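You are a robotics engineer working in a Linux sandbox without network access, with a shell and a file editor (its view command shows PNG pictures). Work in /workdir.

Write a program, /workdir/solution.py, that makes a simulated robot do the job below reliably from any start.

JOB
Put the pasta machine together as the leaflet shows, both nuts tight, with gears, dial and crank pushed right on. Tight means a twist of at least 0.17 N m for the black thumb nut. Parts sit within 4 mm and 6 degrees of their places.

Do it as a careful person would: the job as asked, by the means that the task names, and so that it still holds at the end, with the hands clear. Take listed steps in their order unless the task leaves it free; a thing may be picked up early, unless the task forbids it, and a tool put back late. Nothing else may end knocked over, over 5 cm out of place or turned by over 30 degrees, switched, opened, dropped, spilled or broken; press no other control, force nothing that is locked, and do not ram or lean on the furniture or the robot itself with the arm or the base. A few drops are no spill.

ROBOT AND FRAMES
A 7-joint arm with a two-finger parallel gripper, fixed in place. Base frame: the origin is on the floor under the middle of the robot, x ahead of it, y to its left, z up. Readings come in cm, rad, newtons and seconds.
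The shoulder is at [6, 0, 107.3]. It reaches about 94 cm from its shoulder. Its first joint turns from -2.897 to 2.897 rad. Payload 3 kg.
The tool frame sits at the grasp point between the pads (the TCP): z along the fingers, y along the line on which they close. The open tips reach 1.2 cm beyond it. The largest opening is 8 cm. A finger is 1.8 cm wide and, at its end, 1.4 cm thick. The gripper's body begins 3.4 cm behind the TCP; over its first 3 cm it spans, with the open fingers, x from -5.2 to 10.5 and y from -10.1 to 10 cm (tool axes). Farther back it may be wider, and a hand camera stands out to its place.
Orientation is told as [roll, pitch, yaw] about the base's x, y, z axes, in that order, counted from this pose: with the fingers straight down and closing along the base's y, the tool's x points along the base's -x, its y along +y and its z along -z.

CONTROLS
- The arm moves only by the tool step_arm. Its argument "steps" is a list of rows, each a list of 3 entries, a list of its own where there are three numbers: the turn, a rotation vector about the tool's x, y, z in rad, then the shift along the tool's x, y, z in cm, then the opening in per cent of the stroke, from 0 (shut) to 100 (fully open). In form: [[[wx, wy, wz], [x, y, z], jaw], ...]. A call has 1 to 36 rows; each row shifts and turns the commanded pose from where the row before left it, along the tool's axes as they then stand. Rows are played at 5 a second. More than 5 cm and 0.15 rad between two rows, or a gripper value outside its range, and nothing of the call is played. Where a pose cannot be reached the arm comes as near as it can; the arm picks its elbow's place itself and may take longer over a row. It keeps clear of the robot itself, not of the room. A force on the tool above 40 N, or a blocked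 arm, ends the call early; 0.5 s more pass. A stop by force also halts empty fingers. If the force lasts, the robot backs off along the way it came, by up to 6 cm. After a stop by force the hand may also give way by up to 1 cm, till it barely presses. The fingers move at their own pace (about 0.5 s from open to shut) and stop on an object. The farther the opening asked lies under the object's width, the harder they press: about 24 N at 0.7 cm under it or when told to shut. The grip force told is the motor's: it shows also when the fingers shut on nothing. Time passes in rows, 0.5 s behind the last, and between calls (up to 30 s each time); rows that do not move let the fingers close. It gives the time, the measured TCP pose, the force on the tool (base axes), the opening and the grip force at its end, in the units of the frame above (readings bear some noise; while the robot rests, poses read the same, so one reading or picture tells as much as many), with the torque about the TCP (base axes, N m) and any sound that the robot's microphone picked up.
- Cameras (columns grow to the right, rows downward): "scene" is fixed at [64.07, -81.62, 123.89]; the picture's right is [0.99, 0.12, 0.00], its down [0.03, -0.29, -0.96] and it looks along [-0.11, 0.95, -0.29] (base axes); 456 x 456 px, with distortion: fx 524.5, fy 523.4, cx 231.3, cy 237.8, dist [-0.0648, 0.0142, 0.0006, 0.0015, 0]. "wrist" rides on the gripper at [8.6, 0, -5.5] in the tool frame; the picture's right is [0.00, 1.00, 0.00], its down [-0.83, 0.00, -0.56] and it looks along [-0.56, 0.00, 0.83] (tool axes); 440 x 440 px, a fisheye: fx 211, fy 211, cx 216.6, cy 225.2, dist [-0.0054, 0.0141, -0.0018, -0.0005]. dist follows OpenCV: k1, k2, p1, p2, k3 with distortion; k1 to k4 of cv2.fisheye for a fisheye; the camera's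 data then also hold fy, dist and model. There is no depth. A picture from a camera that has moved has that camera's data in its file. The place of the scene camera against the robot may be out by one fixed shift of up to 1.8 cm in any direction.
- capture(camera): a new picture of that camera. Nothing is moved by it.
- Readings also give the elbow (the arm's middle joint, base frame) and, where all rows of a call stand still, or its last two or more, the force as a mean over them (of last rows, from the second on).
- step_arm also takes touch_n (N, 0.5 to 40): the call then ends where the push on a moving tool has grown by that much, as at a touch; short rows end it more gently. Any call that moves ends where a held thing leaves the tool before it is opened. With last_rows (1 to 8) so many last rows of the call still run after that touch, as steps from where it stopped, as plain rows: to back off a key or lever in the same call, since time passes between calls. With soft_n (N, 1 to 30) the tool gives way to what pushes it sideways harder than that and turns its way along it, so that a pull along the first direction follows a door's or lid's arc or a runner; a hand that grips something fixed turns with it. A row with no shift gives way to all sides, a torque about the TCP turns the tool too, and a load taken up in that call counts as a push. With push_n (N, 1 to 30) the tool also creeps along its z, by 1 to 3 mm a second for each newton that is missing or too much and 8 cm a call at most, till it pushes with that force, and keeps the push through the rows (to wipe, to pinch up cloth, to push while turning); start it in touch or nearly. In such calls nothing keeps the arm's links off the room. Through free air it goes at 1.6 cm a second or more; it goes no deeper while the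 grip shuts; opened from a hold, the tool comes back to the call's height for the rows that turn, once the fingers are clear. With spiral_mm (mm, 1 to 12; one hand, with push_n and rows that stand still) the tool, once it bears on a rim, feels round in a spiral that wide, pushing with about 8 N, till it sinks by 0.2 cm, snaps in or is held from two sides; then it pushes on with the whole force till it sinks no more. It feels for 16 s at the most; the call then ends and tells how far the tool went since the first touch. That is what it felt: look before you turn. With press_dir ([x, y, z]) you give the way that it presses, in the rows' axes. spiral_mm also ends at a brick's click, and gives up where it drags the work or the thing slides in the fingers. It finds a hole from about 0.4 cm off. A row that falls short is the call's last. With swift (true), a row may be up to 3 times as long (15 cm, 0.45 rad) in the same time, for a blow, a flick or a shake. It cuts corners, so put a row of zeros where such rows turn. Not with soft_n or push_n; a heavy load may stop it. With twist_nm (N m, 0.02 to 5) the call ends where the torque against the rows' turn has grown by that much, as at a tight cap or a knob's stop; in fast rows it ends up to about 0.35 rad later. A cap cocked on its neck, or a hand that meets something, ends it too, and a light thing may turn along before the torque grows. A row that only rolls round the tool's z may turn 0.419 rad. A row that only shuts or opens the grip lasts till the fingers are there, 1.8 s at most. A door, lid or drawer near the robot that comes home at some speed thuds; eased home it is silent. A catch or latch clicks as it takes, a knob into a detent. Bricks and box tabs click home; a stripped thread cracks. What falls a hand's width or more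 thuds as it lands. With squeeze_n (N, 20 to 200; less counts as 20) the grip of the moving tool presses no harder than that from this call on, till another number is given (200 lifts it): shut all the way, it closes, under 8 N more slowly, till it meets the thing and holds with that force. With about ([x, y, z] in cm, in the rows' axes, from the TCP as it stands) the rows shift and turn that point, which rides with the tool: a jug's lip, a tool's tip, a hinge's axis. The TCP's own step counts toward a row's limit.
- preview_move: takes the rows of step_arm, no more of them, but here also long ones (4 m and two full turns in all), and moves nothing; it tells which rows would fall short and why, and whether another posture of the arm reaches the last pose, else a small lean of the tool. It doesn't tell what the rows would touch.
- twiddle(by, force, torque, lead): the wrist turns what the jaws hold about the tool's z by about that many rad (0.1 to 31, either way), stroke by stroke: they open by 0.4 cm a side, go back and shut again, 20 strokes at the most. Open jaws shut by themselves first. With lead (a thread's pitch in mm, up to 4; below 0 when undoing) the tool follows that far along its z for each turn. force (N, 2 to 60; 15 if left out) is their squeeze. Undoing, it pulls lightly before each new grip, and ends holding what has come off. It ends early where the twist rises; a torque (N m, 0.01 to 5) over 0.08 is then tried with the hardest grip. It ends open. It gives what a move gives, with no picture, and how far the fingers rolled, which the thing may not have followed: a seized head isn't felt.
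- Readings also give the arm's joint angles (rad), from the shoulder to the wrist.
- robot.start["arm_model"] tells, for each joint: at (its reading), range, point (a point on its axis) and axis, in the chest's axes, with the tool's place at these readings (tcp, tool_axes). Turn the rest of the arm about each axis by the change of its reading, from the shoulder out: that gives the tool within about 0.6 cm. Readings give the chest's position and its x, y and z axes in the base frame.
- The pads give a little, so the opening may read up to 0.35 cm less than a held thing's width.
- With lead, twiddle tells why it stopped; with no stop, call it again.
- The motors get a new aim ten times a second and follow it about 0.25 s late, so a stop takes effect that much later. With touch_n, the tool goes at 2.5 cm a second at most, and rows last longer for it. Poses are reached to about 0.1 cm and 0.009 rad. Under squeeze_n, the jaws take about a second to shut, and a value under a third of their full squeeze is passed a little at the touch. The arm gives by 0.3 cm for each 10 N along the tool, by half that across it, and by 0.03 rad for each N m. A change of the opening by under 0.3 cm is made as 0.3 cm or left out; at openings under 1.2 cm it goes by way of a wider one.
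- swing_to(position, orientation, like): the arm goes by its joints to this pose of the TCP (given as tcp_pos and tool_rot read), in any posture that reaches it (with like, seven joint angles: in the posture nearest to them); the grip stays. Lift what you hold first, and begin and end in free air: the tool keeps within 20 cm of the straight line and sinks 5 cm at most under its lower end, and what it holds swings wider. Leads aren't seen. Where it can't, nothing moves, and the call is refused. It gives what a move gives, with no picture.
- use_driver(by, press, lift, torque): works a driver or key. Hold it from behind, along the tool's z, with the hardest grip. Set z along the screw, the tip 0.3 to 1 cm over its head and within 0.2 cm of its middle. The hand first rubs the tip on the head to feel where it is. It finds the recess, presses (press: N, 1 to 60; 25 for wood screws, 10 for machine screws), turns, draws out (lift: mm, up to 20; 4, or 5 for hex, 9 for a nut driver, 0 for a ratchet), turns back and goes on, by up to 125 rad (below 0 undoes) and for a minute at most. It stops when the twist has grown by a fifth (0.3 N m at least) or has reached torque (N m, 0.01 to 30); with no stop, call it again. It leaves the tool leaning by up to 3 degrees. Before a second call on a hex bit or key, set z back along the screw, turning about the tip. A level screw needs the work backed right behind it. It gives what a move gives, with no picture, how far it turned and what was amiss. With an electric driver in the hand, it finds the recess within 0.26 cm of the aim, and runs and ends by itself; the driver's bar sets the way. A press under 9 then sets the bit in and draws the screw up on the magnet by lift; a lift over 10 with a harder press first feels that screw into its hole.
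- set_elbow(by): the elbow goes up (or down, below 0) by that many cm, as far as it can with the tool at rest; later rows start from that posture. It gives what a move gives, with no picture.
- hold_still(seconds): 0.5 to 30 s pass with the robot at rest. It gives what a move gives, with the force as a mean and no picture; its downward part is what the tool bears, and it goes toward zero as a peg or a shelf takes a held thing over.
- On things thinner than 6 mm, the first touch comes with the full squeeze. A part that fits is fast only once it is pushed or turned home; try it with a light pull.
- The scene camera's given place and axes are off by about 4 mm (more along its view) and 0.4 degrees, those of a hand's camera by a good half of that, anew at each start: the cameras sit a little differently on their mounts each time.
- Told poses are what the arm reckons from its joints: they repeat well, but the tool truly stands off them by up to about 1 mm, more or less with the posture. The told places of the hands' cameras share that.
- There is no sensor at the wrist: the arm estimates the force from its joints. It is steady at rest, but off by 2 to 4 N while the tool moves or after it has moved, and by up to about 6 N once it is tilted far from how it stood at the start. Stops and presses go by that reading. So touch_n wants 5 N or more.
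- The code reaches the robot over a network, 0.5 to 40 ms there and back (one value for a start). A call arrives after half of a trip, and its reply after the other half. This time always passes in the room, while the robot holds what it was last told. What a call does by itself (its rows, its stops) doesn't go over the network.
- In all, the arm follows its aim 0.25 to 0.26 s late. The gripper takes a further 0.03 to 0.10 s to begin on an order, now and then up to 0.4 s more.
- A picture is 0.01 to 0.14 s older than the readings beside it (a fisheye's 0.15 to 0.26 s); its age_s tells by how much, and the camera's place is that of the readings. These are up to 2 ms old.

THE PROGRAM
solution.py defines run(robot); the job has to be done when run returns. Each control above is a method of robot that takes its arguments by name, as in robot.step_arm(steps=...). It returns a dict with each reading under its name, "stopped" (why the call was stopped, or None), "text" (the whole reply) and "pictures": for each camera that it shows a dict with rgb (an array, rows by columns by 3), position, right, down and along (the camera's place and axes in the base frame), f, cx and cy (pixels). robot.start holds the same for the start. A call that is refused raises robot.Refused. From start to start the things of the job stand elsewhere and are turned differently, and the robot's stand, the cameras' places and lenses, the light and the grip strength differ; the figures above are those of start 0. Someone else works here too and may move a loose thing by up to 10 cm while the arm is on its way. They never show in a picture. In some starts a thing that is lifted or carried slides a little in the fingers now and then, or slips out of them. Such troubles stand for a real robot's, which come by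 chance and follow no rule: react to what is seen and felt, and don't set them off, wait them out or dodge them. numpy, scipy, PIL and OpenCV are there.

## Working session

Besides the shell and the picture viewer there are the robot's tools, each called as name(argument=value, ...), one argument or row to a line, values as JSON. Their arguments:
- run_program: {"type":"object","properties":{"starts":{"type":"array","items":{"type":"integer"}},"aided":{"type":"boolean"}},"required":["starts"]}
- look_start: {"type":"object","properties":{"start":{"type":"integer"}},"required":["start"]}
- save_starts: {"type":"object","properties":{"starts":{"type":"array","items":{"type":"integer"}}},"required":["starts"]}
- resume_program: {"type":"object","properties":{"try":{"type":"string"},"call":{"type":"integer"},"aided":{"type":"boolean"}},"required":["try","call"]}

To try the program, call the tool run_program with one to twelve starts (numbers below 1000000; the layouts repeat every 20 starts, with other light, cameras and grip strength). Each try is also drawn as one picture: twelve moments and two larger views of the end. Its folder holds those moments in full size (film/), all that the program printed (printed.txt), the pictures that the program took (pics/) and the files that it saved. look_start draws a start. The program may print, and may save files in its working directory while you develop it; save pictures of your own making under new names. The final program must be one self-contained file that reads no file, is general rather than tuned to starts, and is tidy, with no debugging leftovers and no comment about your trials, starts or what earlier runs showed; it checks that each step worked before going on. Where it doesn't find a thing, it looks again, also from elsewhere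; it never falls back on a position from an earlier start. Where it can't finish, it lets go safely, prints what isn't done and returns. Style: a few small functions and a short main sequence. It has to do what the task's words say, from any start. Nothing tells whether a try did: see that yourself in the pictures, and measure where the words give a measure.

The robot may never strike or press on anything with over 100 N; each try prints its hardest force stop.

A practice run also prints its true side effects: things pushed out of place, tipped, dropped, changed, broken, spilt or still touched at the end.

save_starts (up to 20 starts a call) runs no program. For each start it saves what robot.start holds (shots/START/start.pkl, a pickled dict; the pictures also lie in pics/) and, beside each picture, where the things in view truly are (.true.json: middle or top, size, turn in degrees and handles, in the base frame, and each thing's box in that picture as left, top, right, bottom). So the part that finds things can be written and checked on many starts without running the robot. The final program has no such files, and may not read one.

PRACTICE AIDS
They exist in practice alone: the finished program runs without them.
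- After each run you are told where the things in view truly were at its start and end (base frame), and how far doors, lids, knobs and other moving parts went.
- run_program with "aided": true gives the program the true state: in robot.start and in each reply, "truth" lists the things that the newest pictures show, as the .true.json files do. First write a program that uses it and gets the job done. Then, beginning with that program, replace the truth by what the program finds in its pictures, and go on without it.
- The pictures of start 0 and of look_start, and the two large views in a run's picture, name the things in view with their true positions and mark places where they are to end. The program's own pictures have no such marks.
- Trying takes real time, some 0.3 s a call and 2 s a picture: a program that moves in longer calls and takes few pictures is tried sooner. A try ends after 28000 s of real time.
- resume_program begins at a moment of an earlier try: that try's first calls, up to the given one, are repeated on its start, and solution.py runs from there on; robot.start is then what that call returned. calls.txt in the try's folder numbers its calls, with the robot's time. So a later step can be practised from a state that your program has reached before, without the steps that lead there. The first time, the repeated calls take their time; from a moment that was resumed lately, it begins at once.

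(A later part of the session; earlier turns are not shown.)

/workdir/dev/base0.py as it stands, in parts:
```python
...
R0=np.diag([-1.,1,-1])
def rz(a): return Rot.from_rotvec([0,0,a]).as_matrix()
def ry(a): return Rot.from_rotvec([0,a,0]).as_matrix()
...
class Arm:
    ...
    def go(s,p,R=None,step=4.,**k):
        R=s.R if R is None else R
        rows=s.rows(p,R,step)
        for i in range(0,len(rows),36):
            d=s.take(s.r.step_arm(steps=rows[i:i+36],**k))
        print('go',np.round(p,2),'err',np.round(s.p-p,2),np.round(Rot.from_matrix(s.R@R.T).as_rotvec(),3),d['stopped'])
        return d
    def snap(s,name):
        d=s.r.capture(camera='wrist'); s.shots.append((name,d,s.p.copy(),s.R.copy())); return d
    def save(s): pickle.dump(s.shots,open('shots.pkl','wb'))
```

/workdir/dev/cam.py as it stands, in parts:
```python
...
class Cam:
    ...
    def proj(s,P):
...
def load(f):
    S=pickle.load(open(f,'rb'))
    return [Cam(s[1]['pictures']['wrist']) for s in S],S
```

View /workdir/v/leaf0.png

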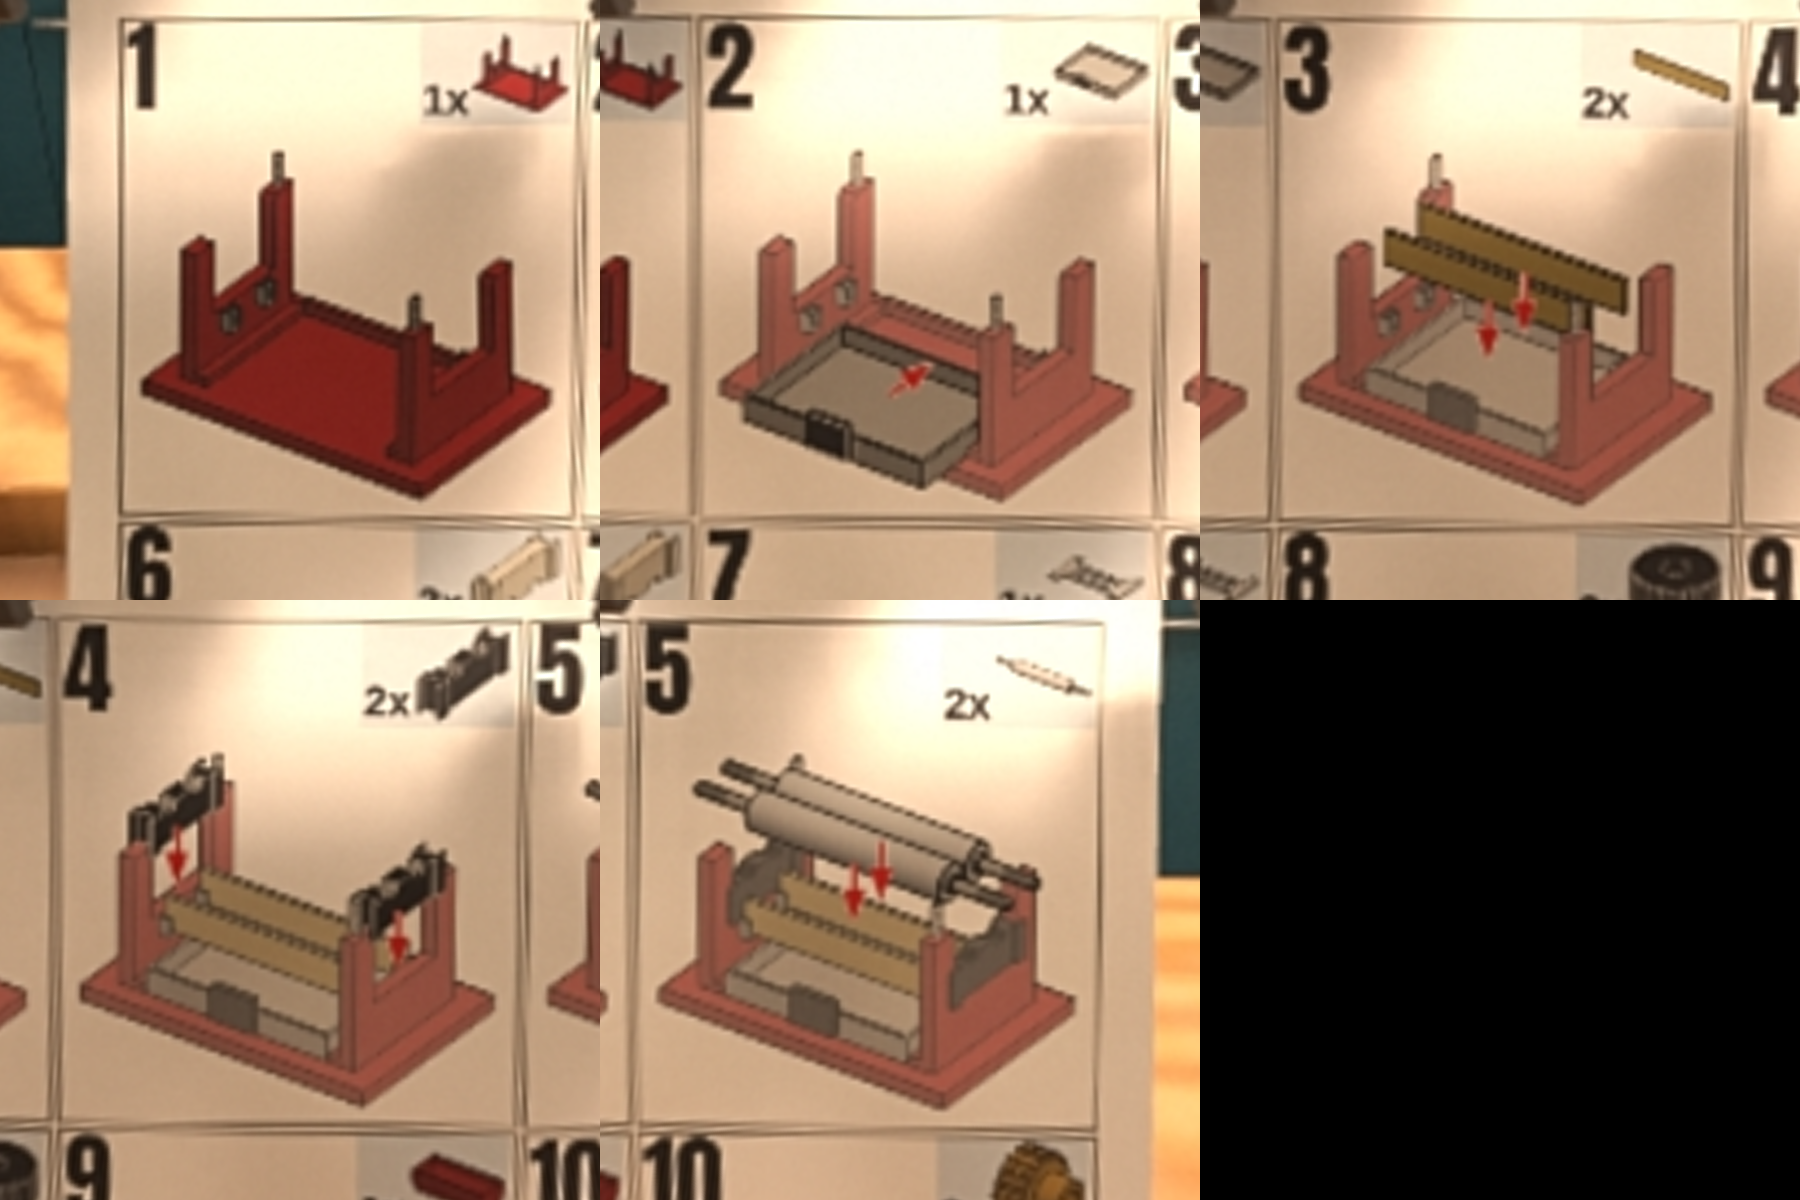

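View /workdir/v/leaf1.png

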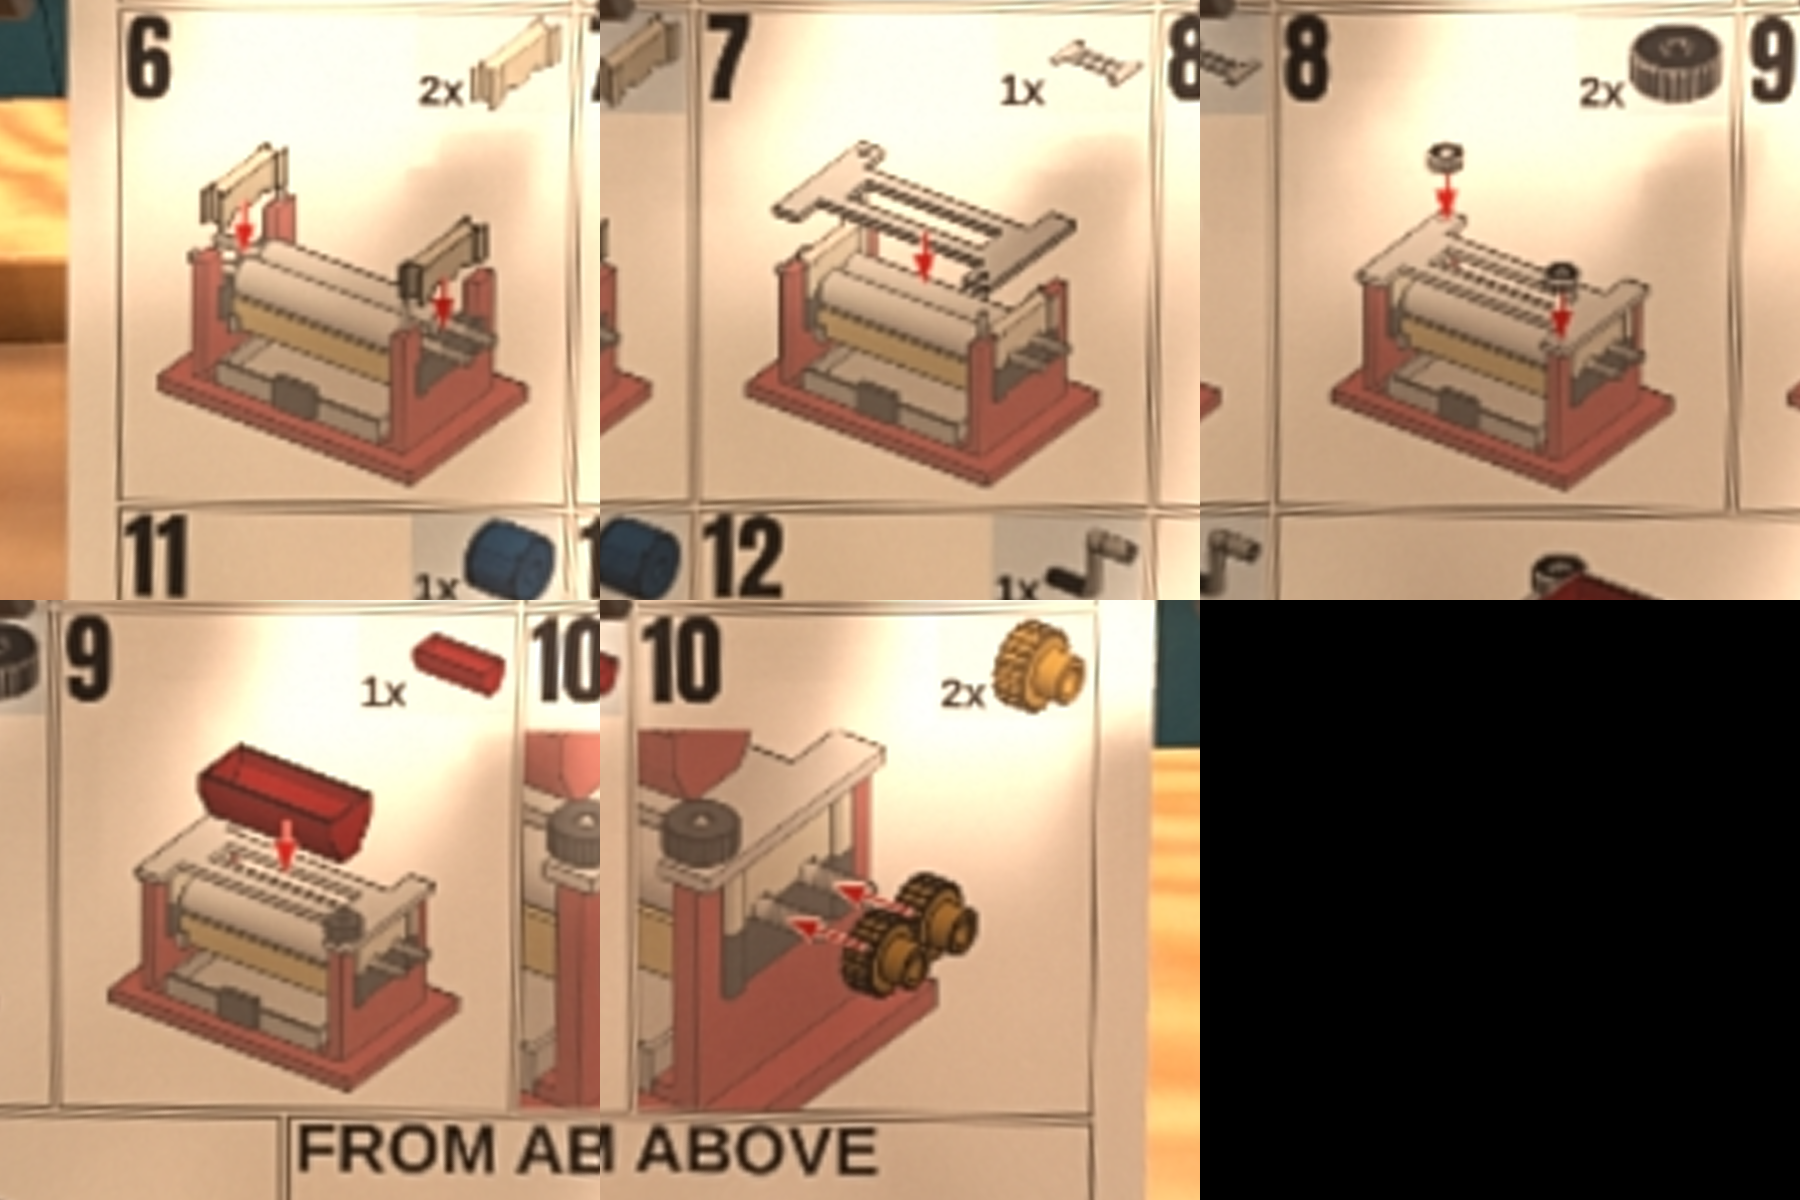

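View /workdir/v/leaf2.png

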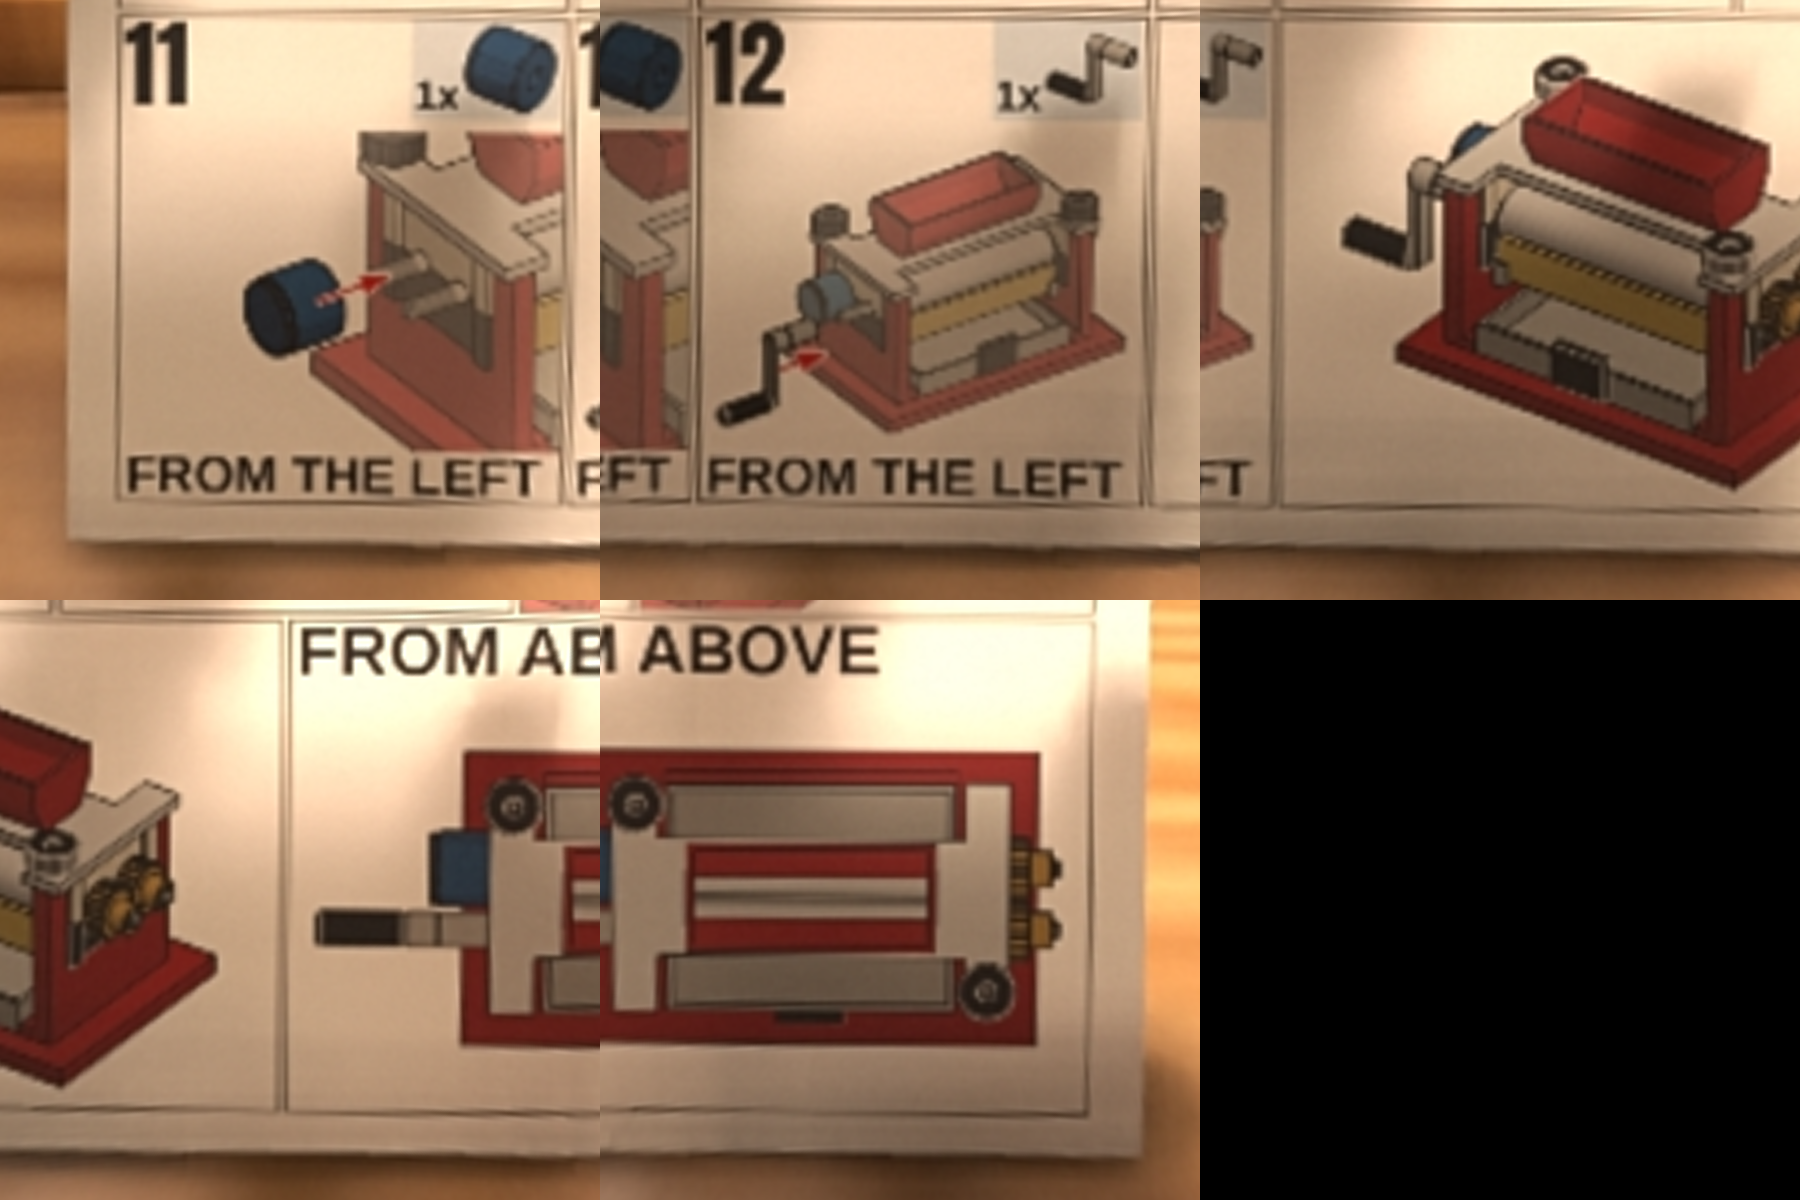

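View /workdir/v/a.png

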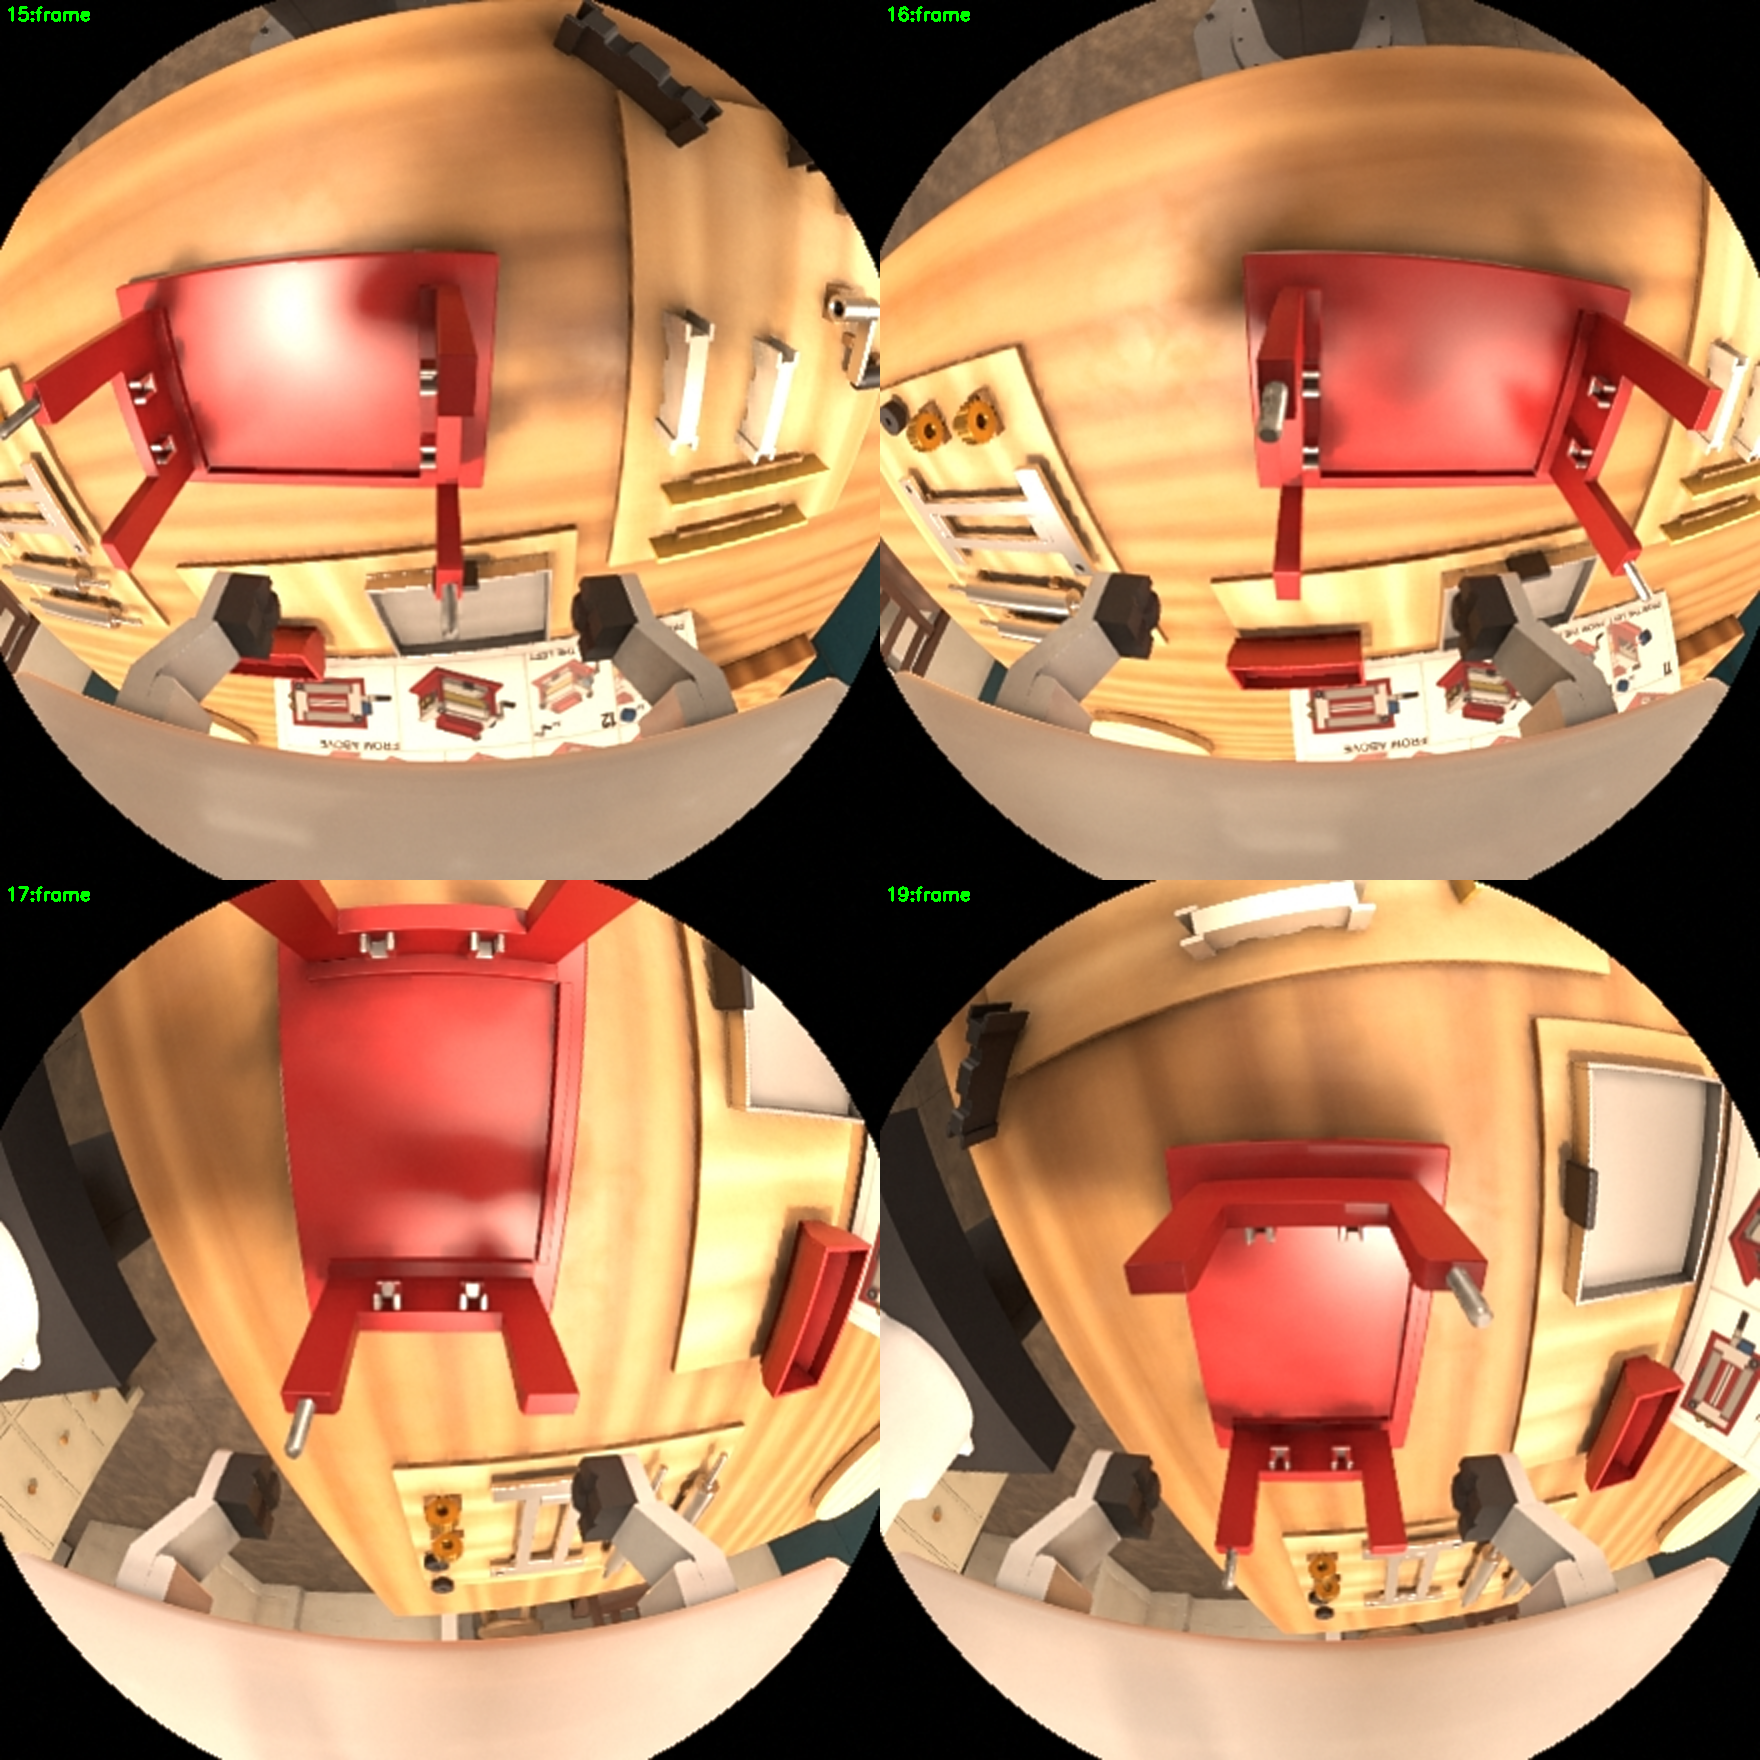

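```bash
cd /workdir
cat dev/base0.py > solution.py; cat >> solution.py <<'EOF'
def view(a,name,c,yaw,elev,dist,zmin=80.3):
    # camera sees c at given elevation; c lies on the optical axis or towards the TCP
    pitch=np.clip(np.radians(elev-56+8),-.75,.45)
    R=rz(yaw)@ry(pitch)@R0
    cam=np.array(c)+rz(yaw)@np.array([-np.cos(np.radians(elev)),0,np.sin(np.radians(elev))])*dist
    p=cam-R@[8.6,0,-5.5]
    low=min((p+R@q)[2] for q in ([0,0,1.3],[11,0,-3.4],[11.5,0,-6],[-5.2,0,-3.4]))
    p[2]+=max(0,zmin-low)
    az=np.arctan2(p[1],p[0]-6); rel=(yaw-az+2.077)%(2*np.pi)-2.077
    if not -1.9<rel<3.4: return
    cur=np.arctan2(a.R[1,1],a.R[0,1])-np.pi/2; az0=np.arctan2(a.p[1],a.p[0]-6); rel0=(cur-az0+2.077)%(2*np.pi)-2.077
    a.go([a.p[0],a.p[1],97])
    if abs(rel-rel0)>2: a.go((a.p+[p[0],p[1],97])/2,rz((az+az0+rel+rel0)/2)@R0)
    a.go([p[0],p[1],97],R); a.go(p,R,step=3); a.r.hold_still(seconds=.5); a.snap(name)
def run(robot):
    a=Arm(robot)
    T=robot.start['truth']
    g=lambda n,k=0:[t for t in T if t['name']==n][k]
    def part(n,k,views,off=(0,0,0)):
        t=g(n,k)
        for y,e,d in views: view(a,f'{n[-7:]} {y} {e}',np.array(t['centre'])+off,np.radians(y),e,d)
    part('brass gear',0,[(-98,35,7),(-98,60,7),(-8,40,8),(82,35,7)])
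    part('brass gear',1,[(82,35,7),(82,60,7),(-8,85,7)],(0,-7,0))
    part('pasta roller',0,[(-93,30,7),(-3,50,8),(-3,85,7)],(0.5,10,0))
    part('pasta roller',0,[(87,30,7),(-3,50,8)],(-0.5,-10,0))
    part('pasta roller',0,[(-3,60,13)])
    part('roller cover',0,[(-5,80,11),(-95,50,12),(85,50,12),(-5,35,12)])
    part('feed hopper',0,[(0,85,9),(0,35,9),(90,35,11)])
    part('flour catcher',0,[(0,70,11),(0,35,11)])
    part('roller wiper',0,[(0,45,9),(-90,60,11)])
    part('upper bearing',0,[(-90,35,8),(0,50,8),(0,85,7),(90,40,8)])
    part('pasta crank',0,[(-90,35,9),(0,85,8),(0,45,8),(90,40,9)])
    part('thickness dial',0,[(84,35,7),(-96,35,7),(-6,40,7),(-6,85,7)])
    part('lower bearing',1,[(132,35,8),(-48,35,8),(42,50,8),(132,85,7)])
    a.save()
EOF
```

```text
(no output)
```

run_program(
  starts=[14],
  aided=true,
)

```text
start 14: the program ran to its end; ended at 245 s after 183 calls; force stops 0; side effects: none; picture: runs/005_start14/film.png
truly, at the start (base frame, cm): pasta machine frame middle [44.0, -0.6, 80.6], turned -101.0 degrees; lower bearing middle [31.5, 27.5, 76.4], turned 86.0 degrees; upper bearing middle [48.5, 25.7, 76.5], turned -90.0 degrees; roller wiper middle [54.7, 26.7, 76.4], turned -91.0 degrees; pasta roller middle [56.6, -37.1, 76.9], turned 177.0 degrees; brass gear middle [39.8, -28.2, 76.9], turned 82.0 degrees; lower bearing middle [31.6, 17.6, 76.5], turned 132.0 degrees; upper bearing middle [46.6, 19.3, 76.5], turned -91.0 degrees; roller wiper middle [59.7, 26.6, 76.4], turned -91.0 degrees; pasta roller middle [62.6, -37.7, 76.9], turned 177.0 degrees; brass gear middle [39.3, -34.2, 76.9], turned 81.0 degrees; thickness dial middle [35.8, 32.3, 77.2], turned 84.0 degrees; pasta crank middle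 [45.2, 34.2, 76.9], turned 179.0 degrees; roller cover middle [48.3, -34.4, 76.4], turned -95.0 degrees; feed hopper middle [66.3, -13.0, 77.2], turned 88.0 degrees; flour catcher middle [63.5, 5.5, 76.6], turned -90.0 degrees
truly, at the end (base frame, cm): pasta machine frame middle [44.0, -0.6, 80.6], turned -101.0 degrees; lower bearing middle [31.5, 27.5, 76.4], turned 86.0 degrees; upper bearing middle [48.5, 25.7, 76.5], turned -90.0 degrees; roller wiper middle [54.7, 26.7, 76.4], turned -91.0 degrees; lower bearing middle [31.6, 17.6, 76.5], turned 132.0 degrees; upper bearing middle [46.6, 19.3, 76.5], turned -91.0 degrees; roller wiper middle [59.7, 26.6, 76.4], turned -91.0 degrees; pasta roller middle [62.6, -37.7, 76.9], turned 177.0 degrees; thickness dial middle [35.8, 32.3, 77.2], turned 84.0 degrees; pasta crank middle [45.2, 34.2, 76.9], turned 179.0 degrees; feed hopper middle [66.3, -13.0, 77.2], turned 88.0 degrees; flour catcher middle [63.5, 5.5, 76.6], turned -90.0 degrees; first pasta machine board middle [47.2, 28.8, 75.5], turned -91.0 degrees; third pasta machine board middle [63.5, -2.0, 74.9], turned -90.0 degrees
8.85 97.  ] err [ 0.01  0.07 -0.04] [-0.004  0.004  0.004] None
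go [48.5  28.85 81.59] err [ 0.11  0.01 -0.04] [ 0.    -0.    -0.002] None
go [48.61 28.86 97.  ] err [-0.17 -0.02 -0.02] [ 0.005 -0.004  0.001] None
go [49.85 34.2  97.  ] err [0.07 0.01 0.01] [-0.003  0.002 -0.006] None
go [49.85 34.2  81.47] err [ 0.02 -0.01 -0.02] [ 0.002 -0.    -0.001] None
go [49.87 34.19 97.  ] err [-0.03  0.03  0.08] [-0.    -0.005 -0.002] None
go [48.42 34.2  97.  ] err [ 0.09 -0.06 -0.07] [-0.     0.002  0.005] None
go [48.42 34.2  81.6 ] err [-0.04  0.   -0.06] [-0.001  0.003  0.005] None
go [48.38 34.2  97.  ] err [-0.05  0.    0.12] [ 0.001 -0.001  0.   ] None
go [45.2  36.59 97.  ] err [-0.04  0.02 -0.07] [ 0.001 -0.002 -0.005] None
go [45.2  36.59 81.59] err [-0.01  0.01  0.02] [-0.002  0.    -0.002] None
go [45.19 36.6  97.  ] err [ 0.01 -0.12 -0.09] [ 0.     0.002 -0.002] None
go [36.21 36.16 97.  ] err [0.01 0.09 0.11] [0.004 0.002 0.005] None
go [36.21 36.16 81.57] err [ 0.01 -0.09 -0.1 ] [-0.004  0.    -0.002] None
go [36.22 36.07 97.  ] err [-0.06  0.03  0.11] [0. 0. 0.] None
go [39.7  31.89 97.  ] err [ 0.06 -0.   -0.02] [ 0.005 -0.001 -0.001] None
go [39.7  31.89 81.59] err [-0.06 -0.16 -0.08] [-0.003 -0.001  0.001] None
go [39.64 31.73 97.  ] err [-0.01  0.09  0.05] [0. 0. 0.] None
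go [40.52 31.8  97.  ] err [-0.01 -0.    0.11] [-0.    -0.003 -0.003] None
go [40.52 31.8  81.47] err [ 0.01  0.04 -0.14] [-0.001  0.005  0.001] None
go [40.53 31.84 97.  ] err [-0.06 -0.12  0.  ] [-0.    -0.003 -0.001] None
go [35.01 25.8  97.  ] err [0.04 0.04 0.09] [ 0.005 -0.     0.003] None
go [29.55 19.88 97.  ] err [-0.1   0.01  0.01] [-0.003  0.001  0.003] None
go [29.55 19.88 81.57] err [ 0.15 -0.03 -0.05] [-0.003  0.004 -0.001] None
go [29.7  19.85 97.  ] err [-0.13 -0.09  0.02] [ 0.004 -0.007 -0.005] None
go [31.61 17.54 97.01] err [ 0.04  0.05 -0.04] [-0.003  0.001  0.002] None
go [33.65 15.32 97.  ] err [ 0.    0.05 -0.05] [ 0.003  0.008 -0.006] None
go [33.65 15.32 81.57] err [ 0.07 -0.03  0.01] [-0.001 -0.007  0.005] None
go [33.72 15.29 97.  ] err [-0.03  0.02  0.03] [0.005 0.002 0.001] None
go [34.02 19.78 97.  ] err [ 0.05 -0.02  0.04] [-0.006  0.004  0.003] None
go [34.02 19.78 81.6 ] err [ 0.05 -0.01 -0.03] [-0.004 -0.001 -0.003] None
go [34.07 19.77 97.  ] err [-0.07 -0.1   0.03] [ 0.003 -0.003  0.001] None
go [28.43 21.12 97.  ] err [ 0.03 -0.    0.01] [ 0.002  0.002 -0.002] None
go [28.43 21.12 81.47] err [ 0.08  0.05 -0.05] [ 0.001  0.001 -0.002] None
```

```bash
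cd /workdir/dev; cat >> cam.py <<'EOF'
def look(c,P,half,n=440,up=(0,0,1)):
    "virtual upright pinhole view at P covering +-half cm; returns image and its pixel->ray function"
    d=np.asarray(P,float)-c.pos; L=np.linalg.norm(d); d/=L
    r=-c.A[0]-d*(-c.A[0]@d); r/=np.linalg.norm(r); dn=np.cross(d,r)
    a=(np.arange(n)-(n-1)/2)*2*half/n
    Q=np.asarray(P)+a[None,:,None]*r+a[:,None,None]*dn
    m=c.proj(Q).astype(np.float32)
    im=cv2.remap(c.rgb,m[...,0],m[...,1],cv2.INTER_CUBIC)
    def fw(X):
        q=np.asarray(X)-c.pos; z=q@d
        return np.stack([q@r,q@dn],-1)*(L/z)[...,None]*n/(2*half)+(n-1)/2
    return im,fw
def sheet(ims,cols,out):
    ims=list(ims)
    while len(ims)%cols: ims.append(ims[0]*0)
    cv2.imwrite(out,np.vstack([np.hstack(ims[j:j+cols]) for j in range(0,len(ims),cols)])[...,::-1])
def label(im,t):
    im=np.ascontiguousarray(im); cv2.putText(im,t,(5,18),0,.55,(0,255,0),2); return im
EOF
python3 -c "
from cam import *
C,S=load('../runs/005_start14/shots.pkl')
print([(i,s[0]) for i,s in enumerate(S)])
tg={'ss gear':([39.8,-28.2,76.9],2.5),' roller':([56.6,-37.1,76.9],12),'r cover':([48.3,-34.4,76.4],10),' hopper':([66.3,-13,77.2],7),'catcher':([63.5,5.5,76.6],9),'r wiper':([54.7,26.7,76.4],8),'bearing':([48.5,25.7,76.5],5),'a crank':([45.2,34.2,76.9],5.5),'ss dial':([35.8,32.3,77.2],3)}
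ims=[]
for i,(c,s) in enumerate(zip(C,S)):
    P,h=tg[s[0][:7]]
    if 4<=i<=6: P,h=[39.3,-42,76],4.5
    if 7<=i<=9: P,h=[57.1,-27.1,76.9],3
    if 10<=i<=11: P,h=[56.1,-47.1,76.9],3
    if i>=len(S)-4: P=[31.6,17.6,76.5]
    ims.append(label(look(c,P,h)[0],f'{i} {s[0]}'))
sheet(ims[:12],4,'../v/a.png');sheet(ims[12:24],4,'../v/b.png');sheet(ims[24:],4,'../v/c.png')
"
```

```text
[(0, 'ss gear -98 35'), (1, 'ss gear -98 60'), (2, 'ss gear -8 40'), (3, 'ss gear 82 35'), (4, 'ss gear 82 35'), (5, 'ss gear 82 60'), (6, 'ss gear -8 85'), (7, ' roller -93 30'), (8, ' roller -3 50'), (9, ' roller -3 85'), (10, ' roller 87 30'), (11, ' roller -3 50'), (12, ' roller -3 60'), (13, 'r cover -5 80'), (14, 'r cover -95 50'), (15, 'r cover 85 50'), (16, 'r cover -5 35'), (17, ' hopper 0 85'), (18, ' hopper 0 35'), (19, ' hopper 90 35'), (20, 'catcher 0 70'), (21, 'catcher 0 35'), (22, 'r wiper 0 45'), (23, 'bearing 0 50'), (24, 'bearing 0 85'), (25, 'bearing 90 40'), (26, 'a crank 0 85'), (27, 'a crank 0 45'), (28, 'a crank 90 40'), (29, 'ss dial 84 35'), (30, 'ss dial -6 40'), (31, 'ss dial -6 85'), (32, 'bearing 132 35'), (33, 'bearing -48 35'), (34, 'bearing 42 50'), (35, 'bearing 132 85')]
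```

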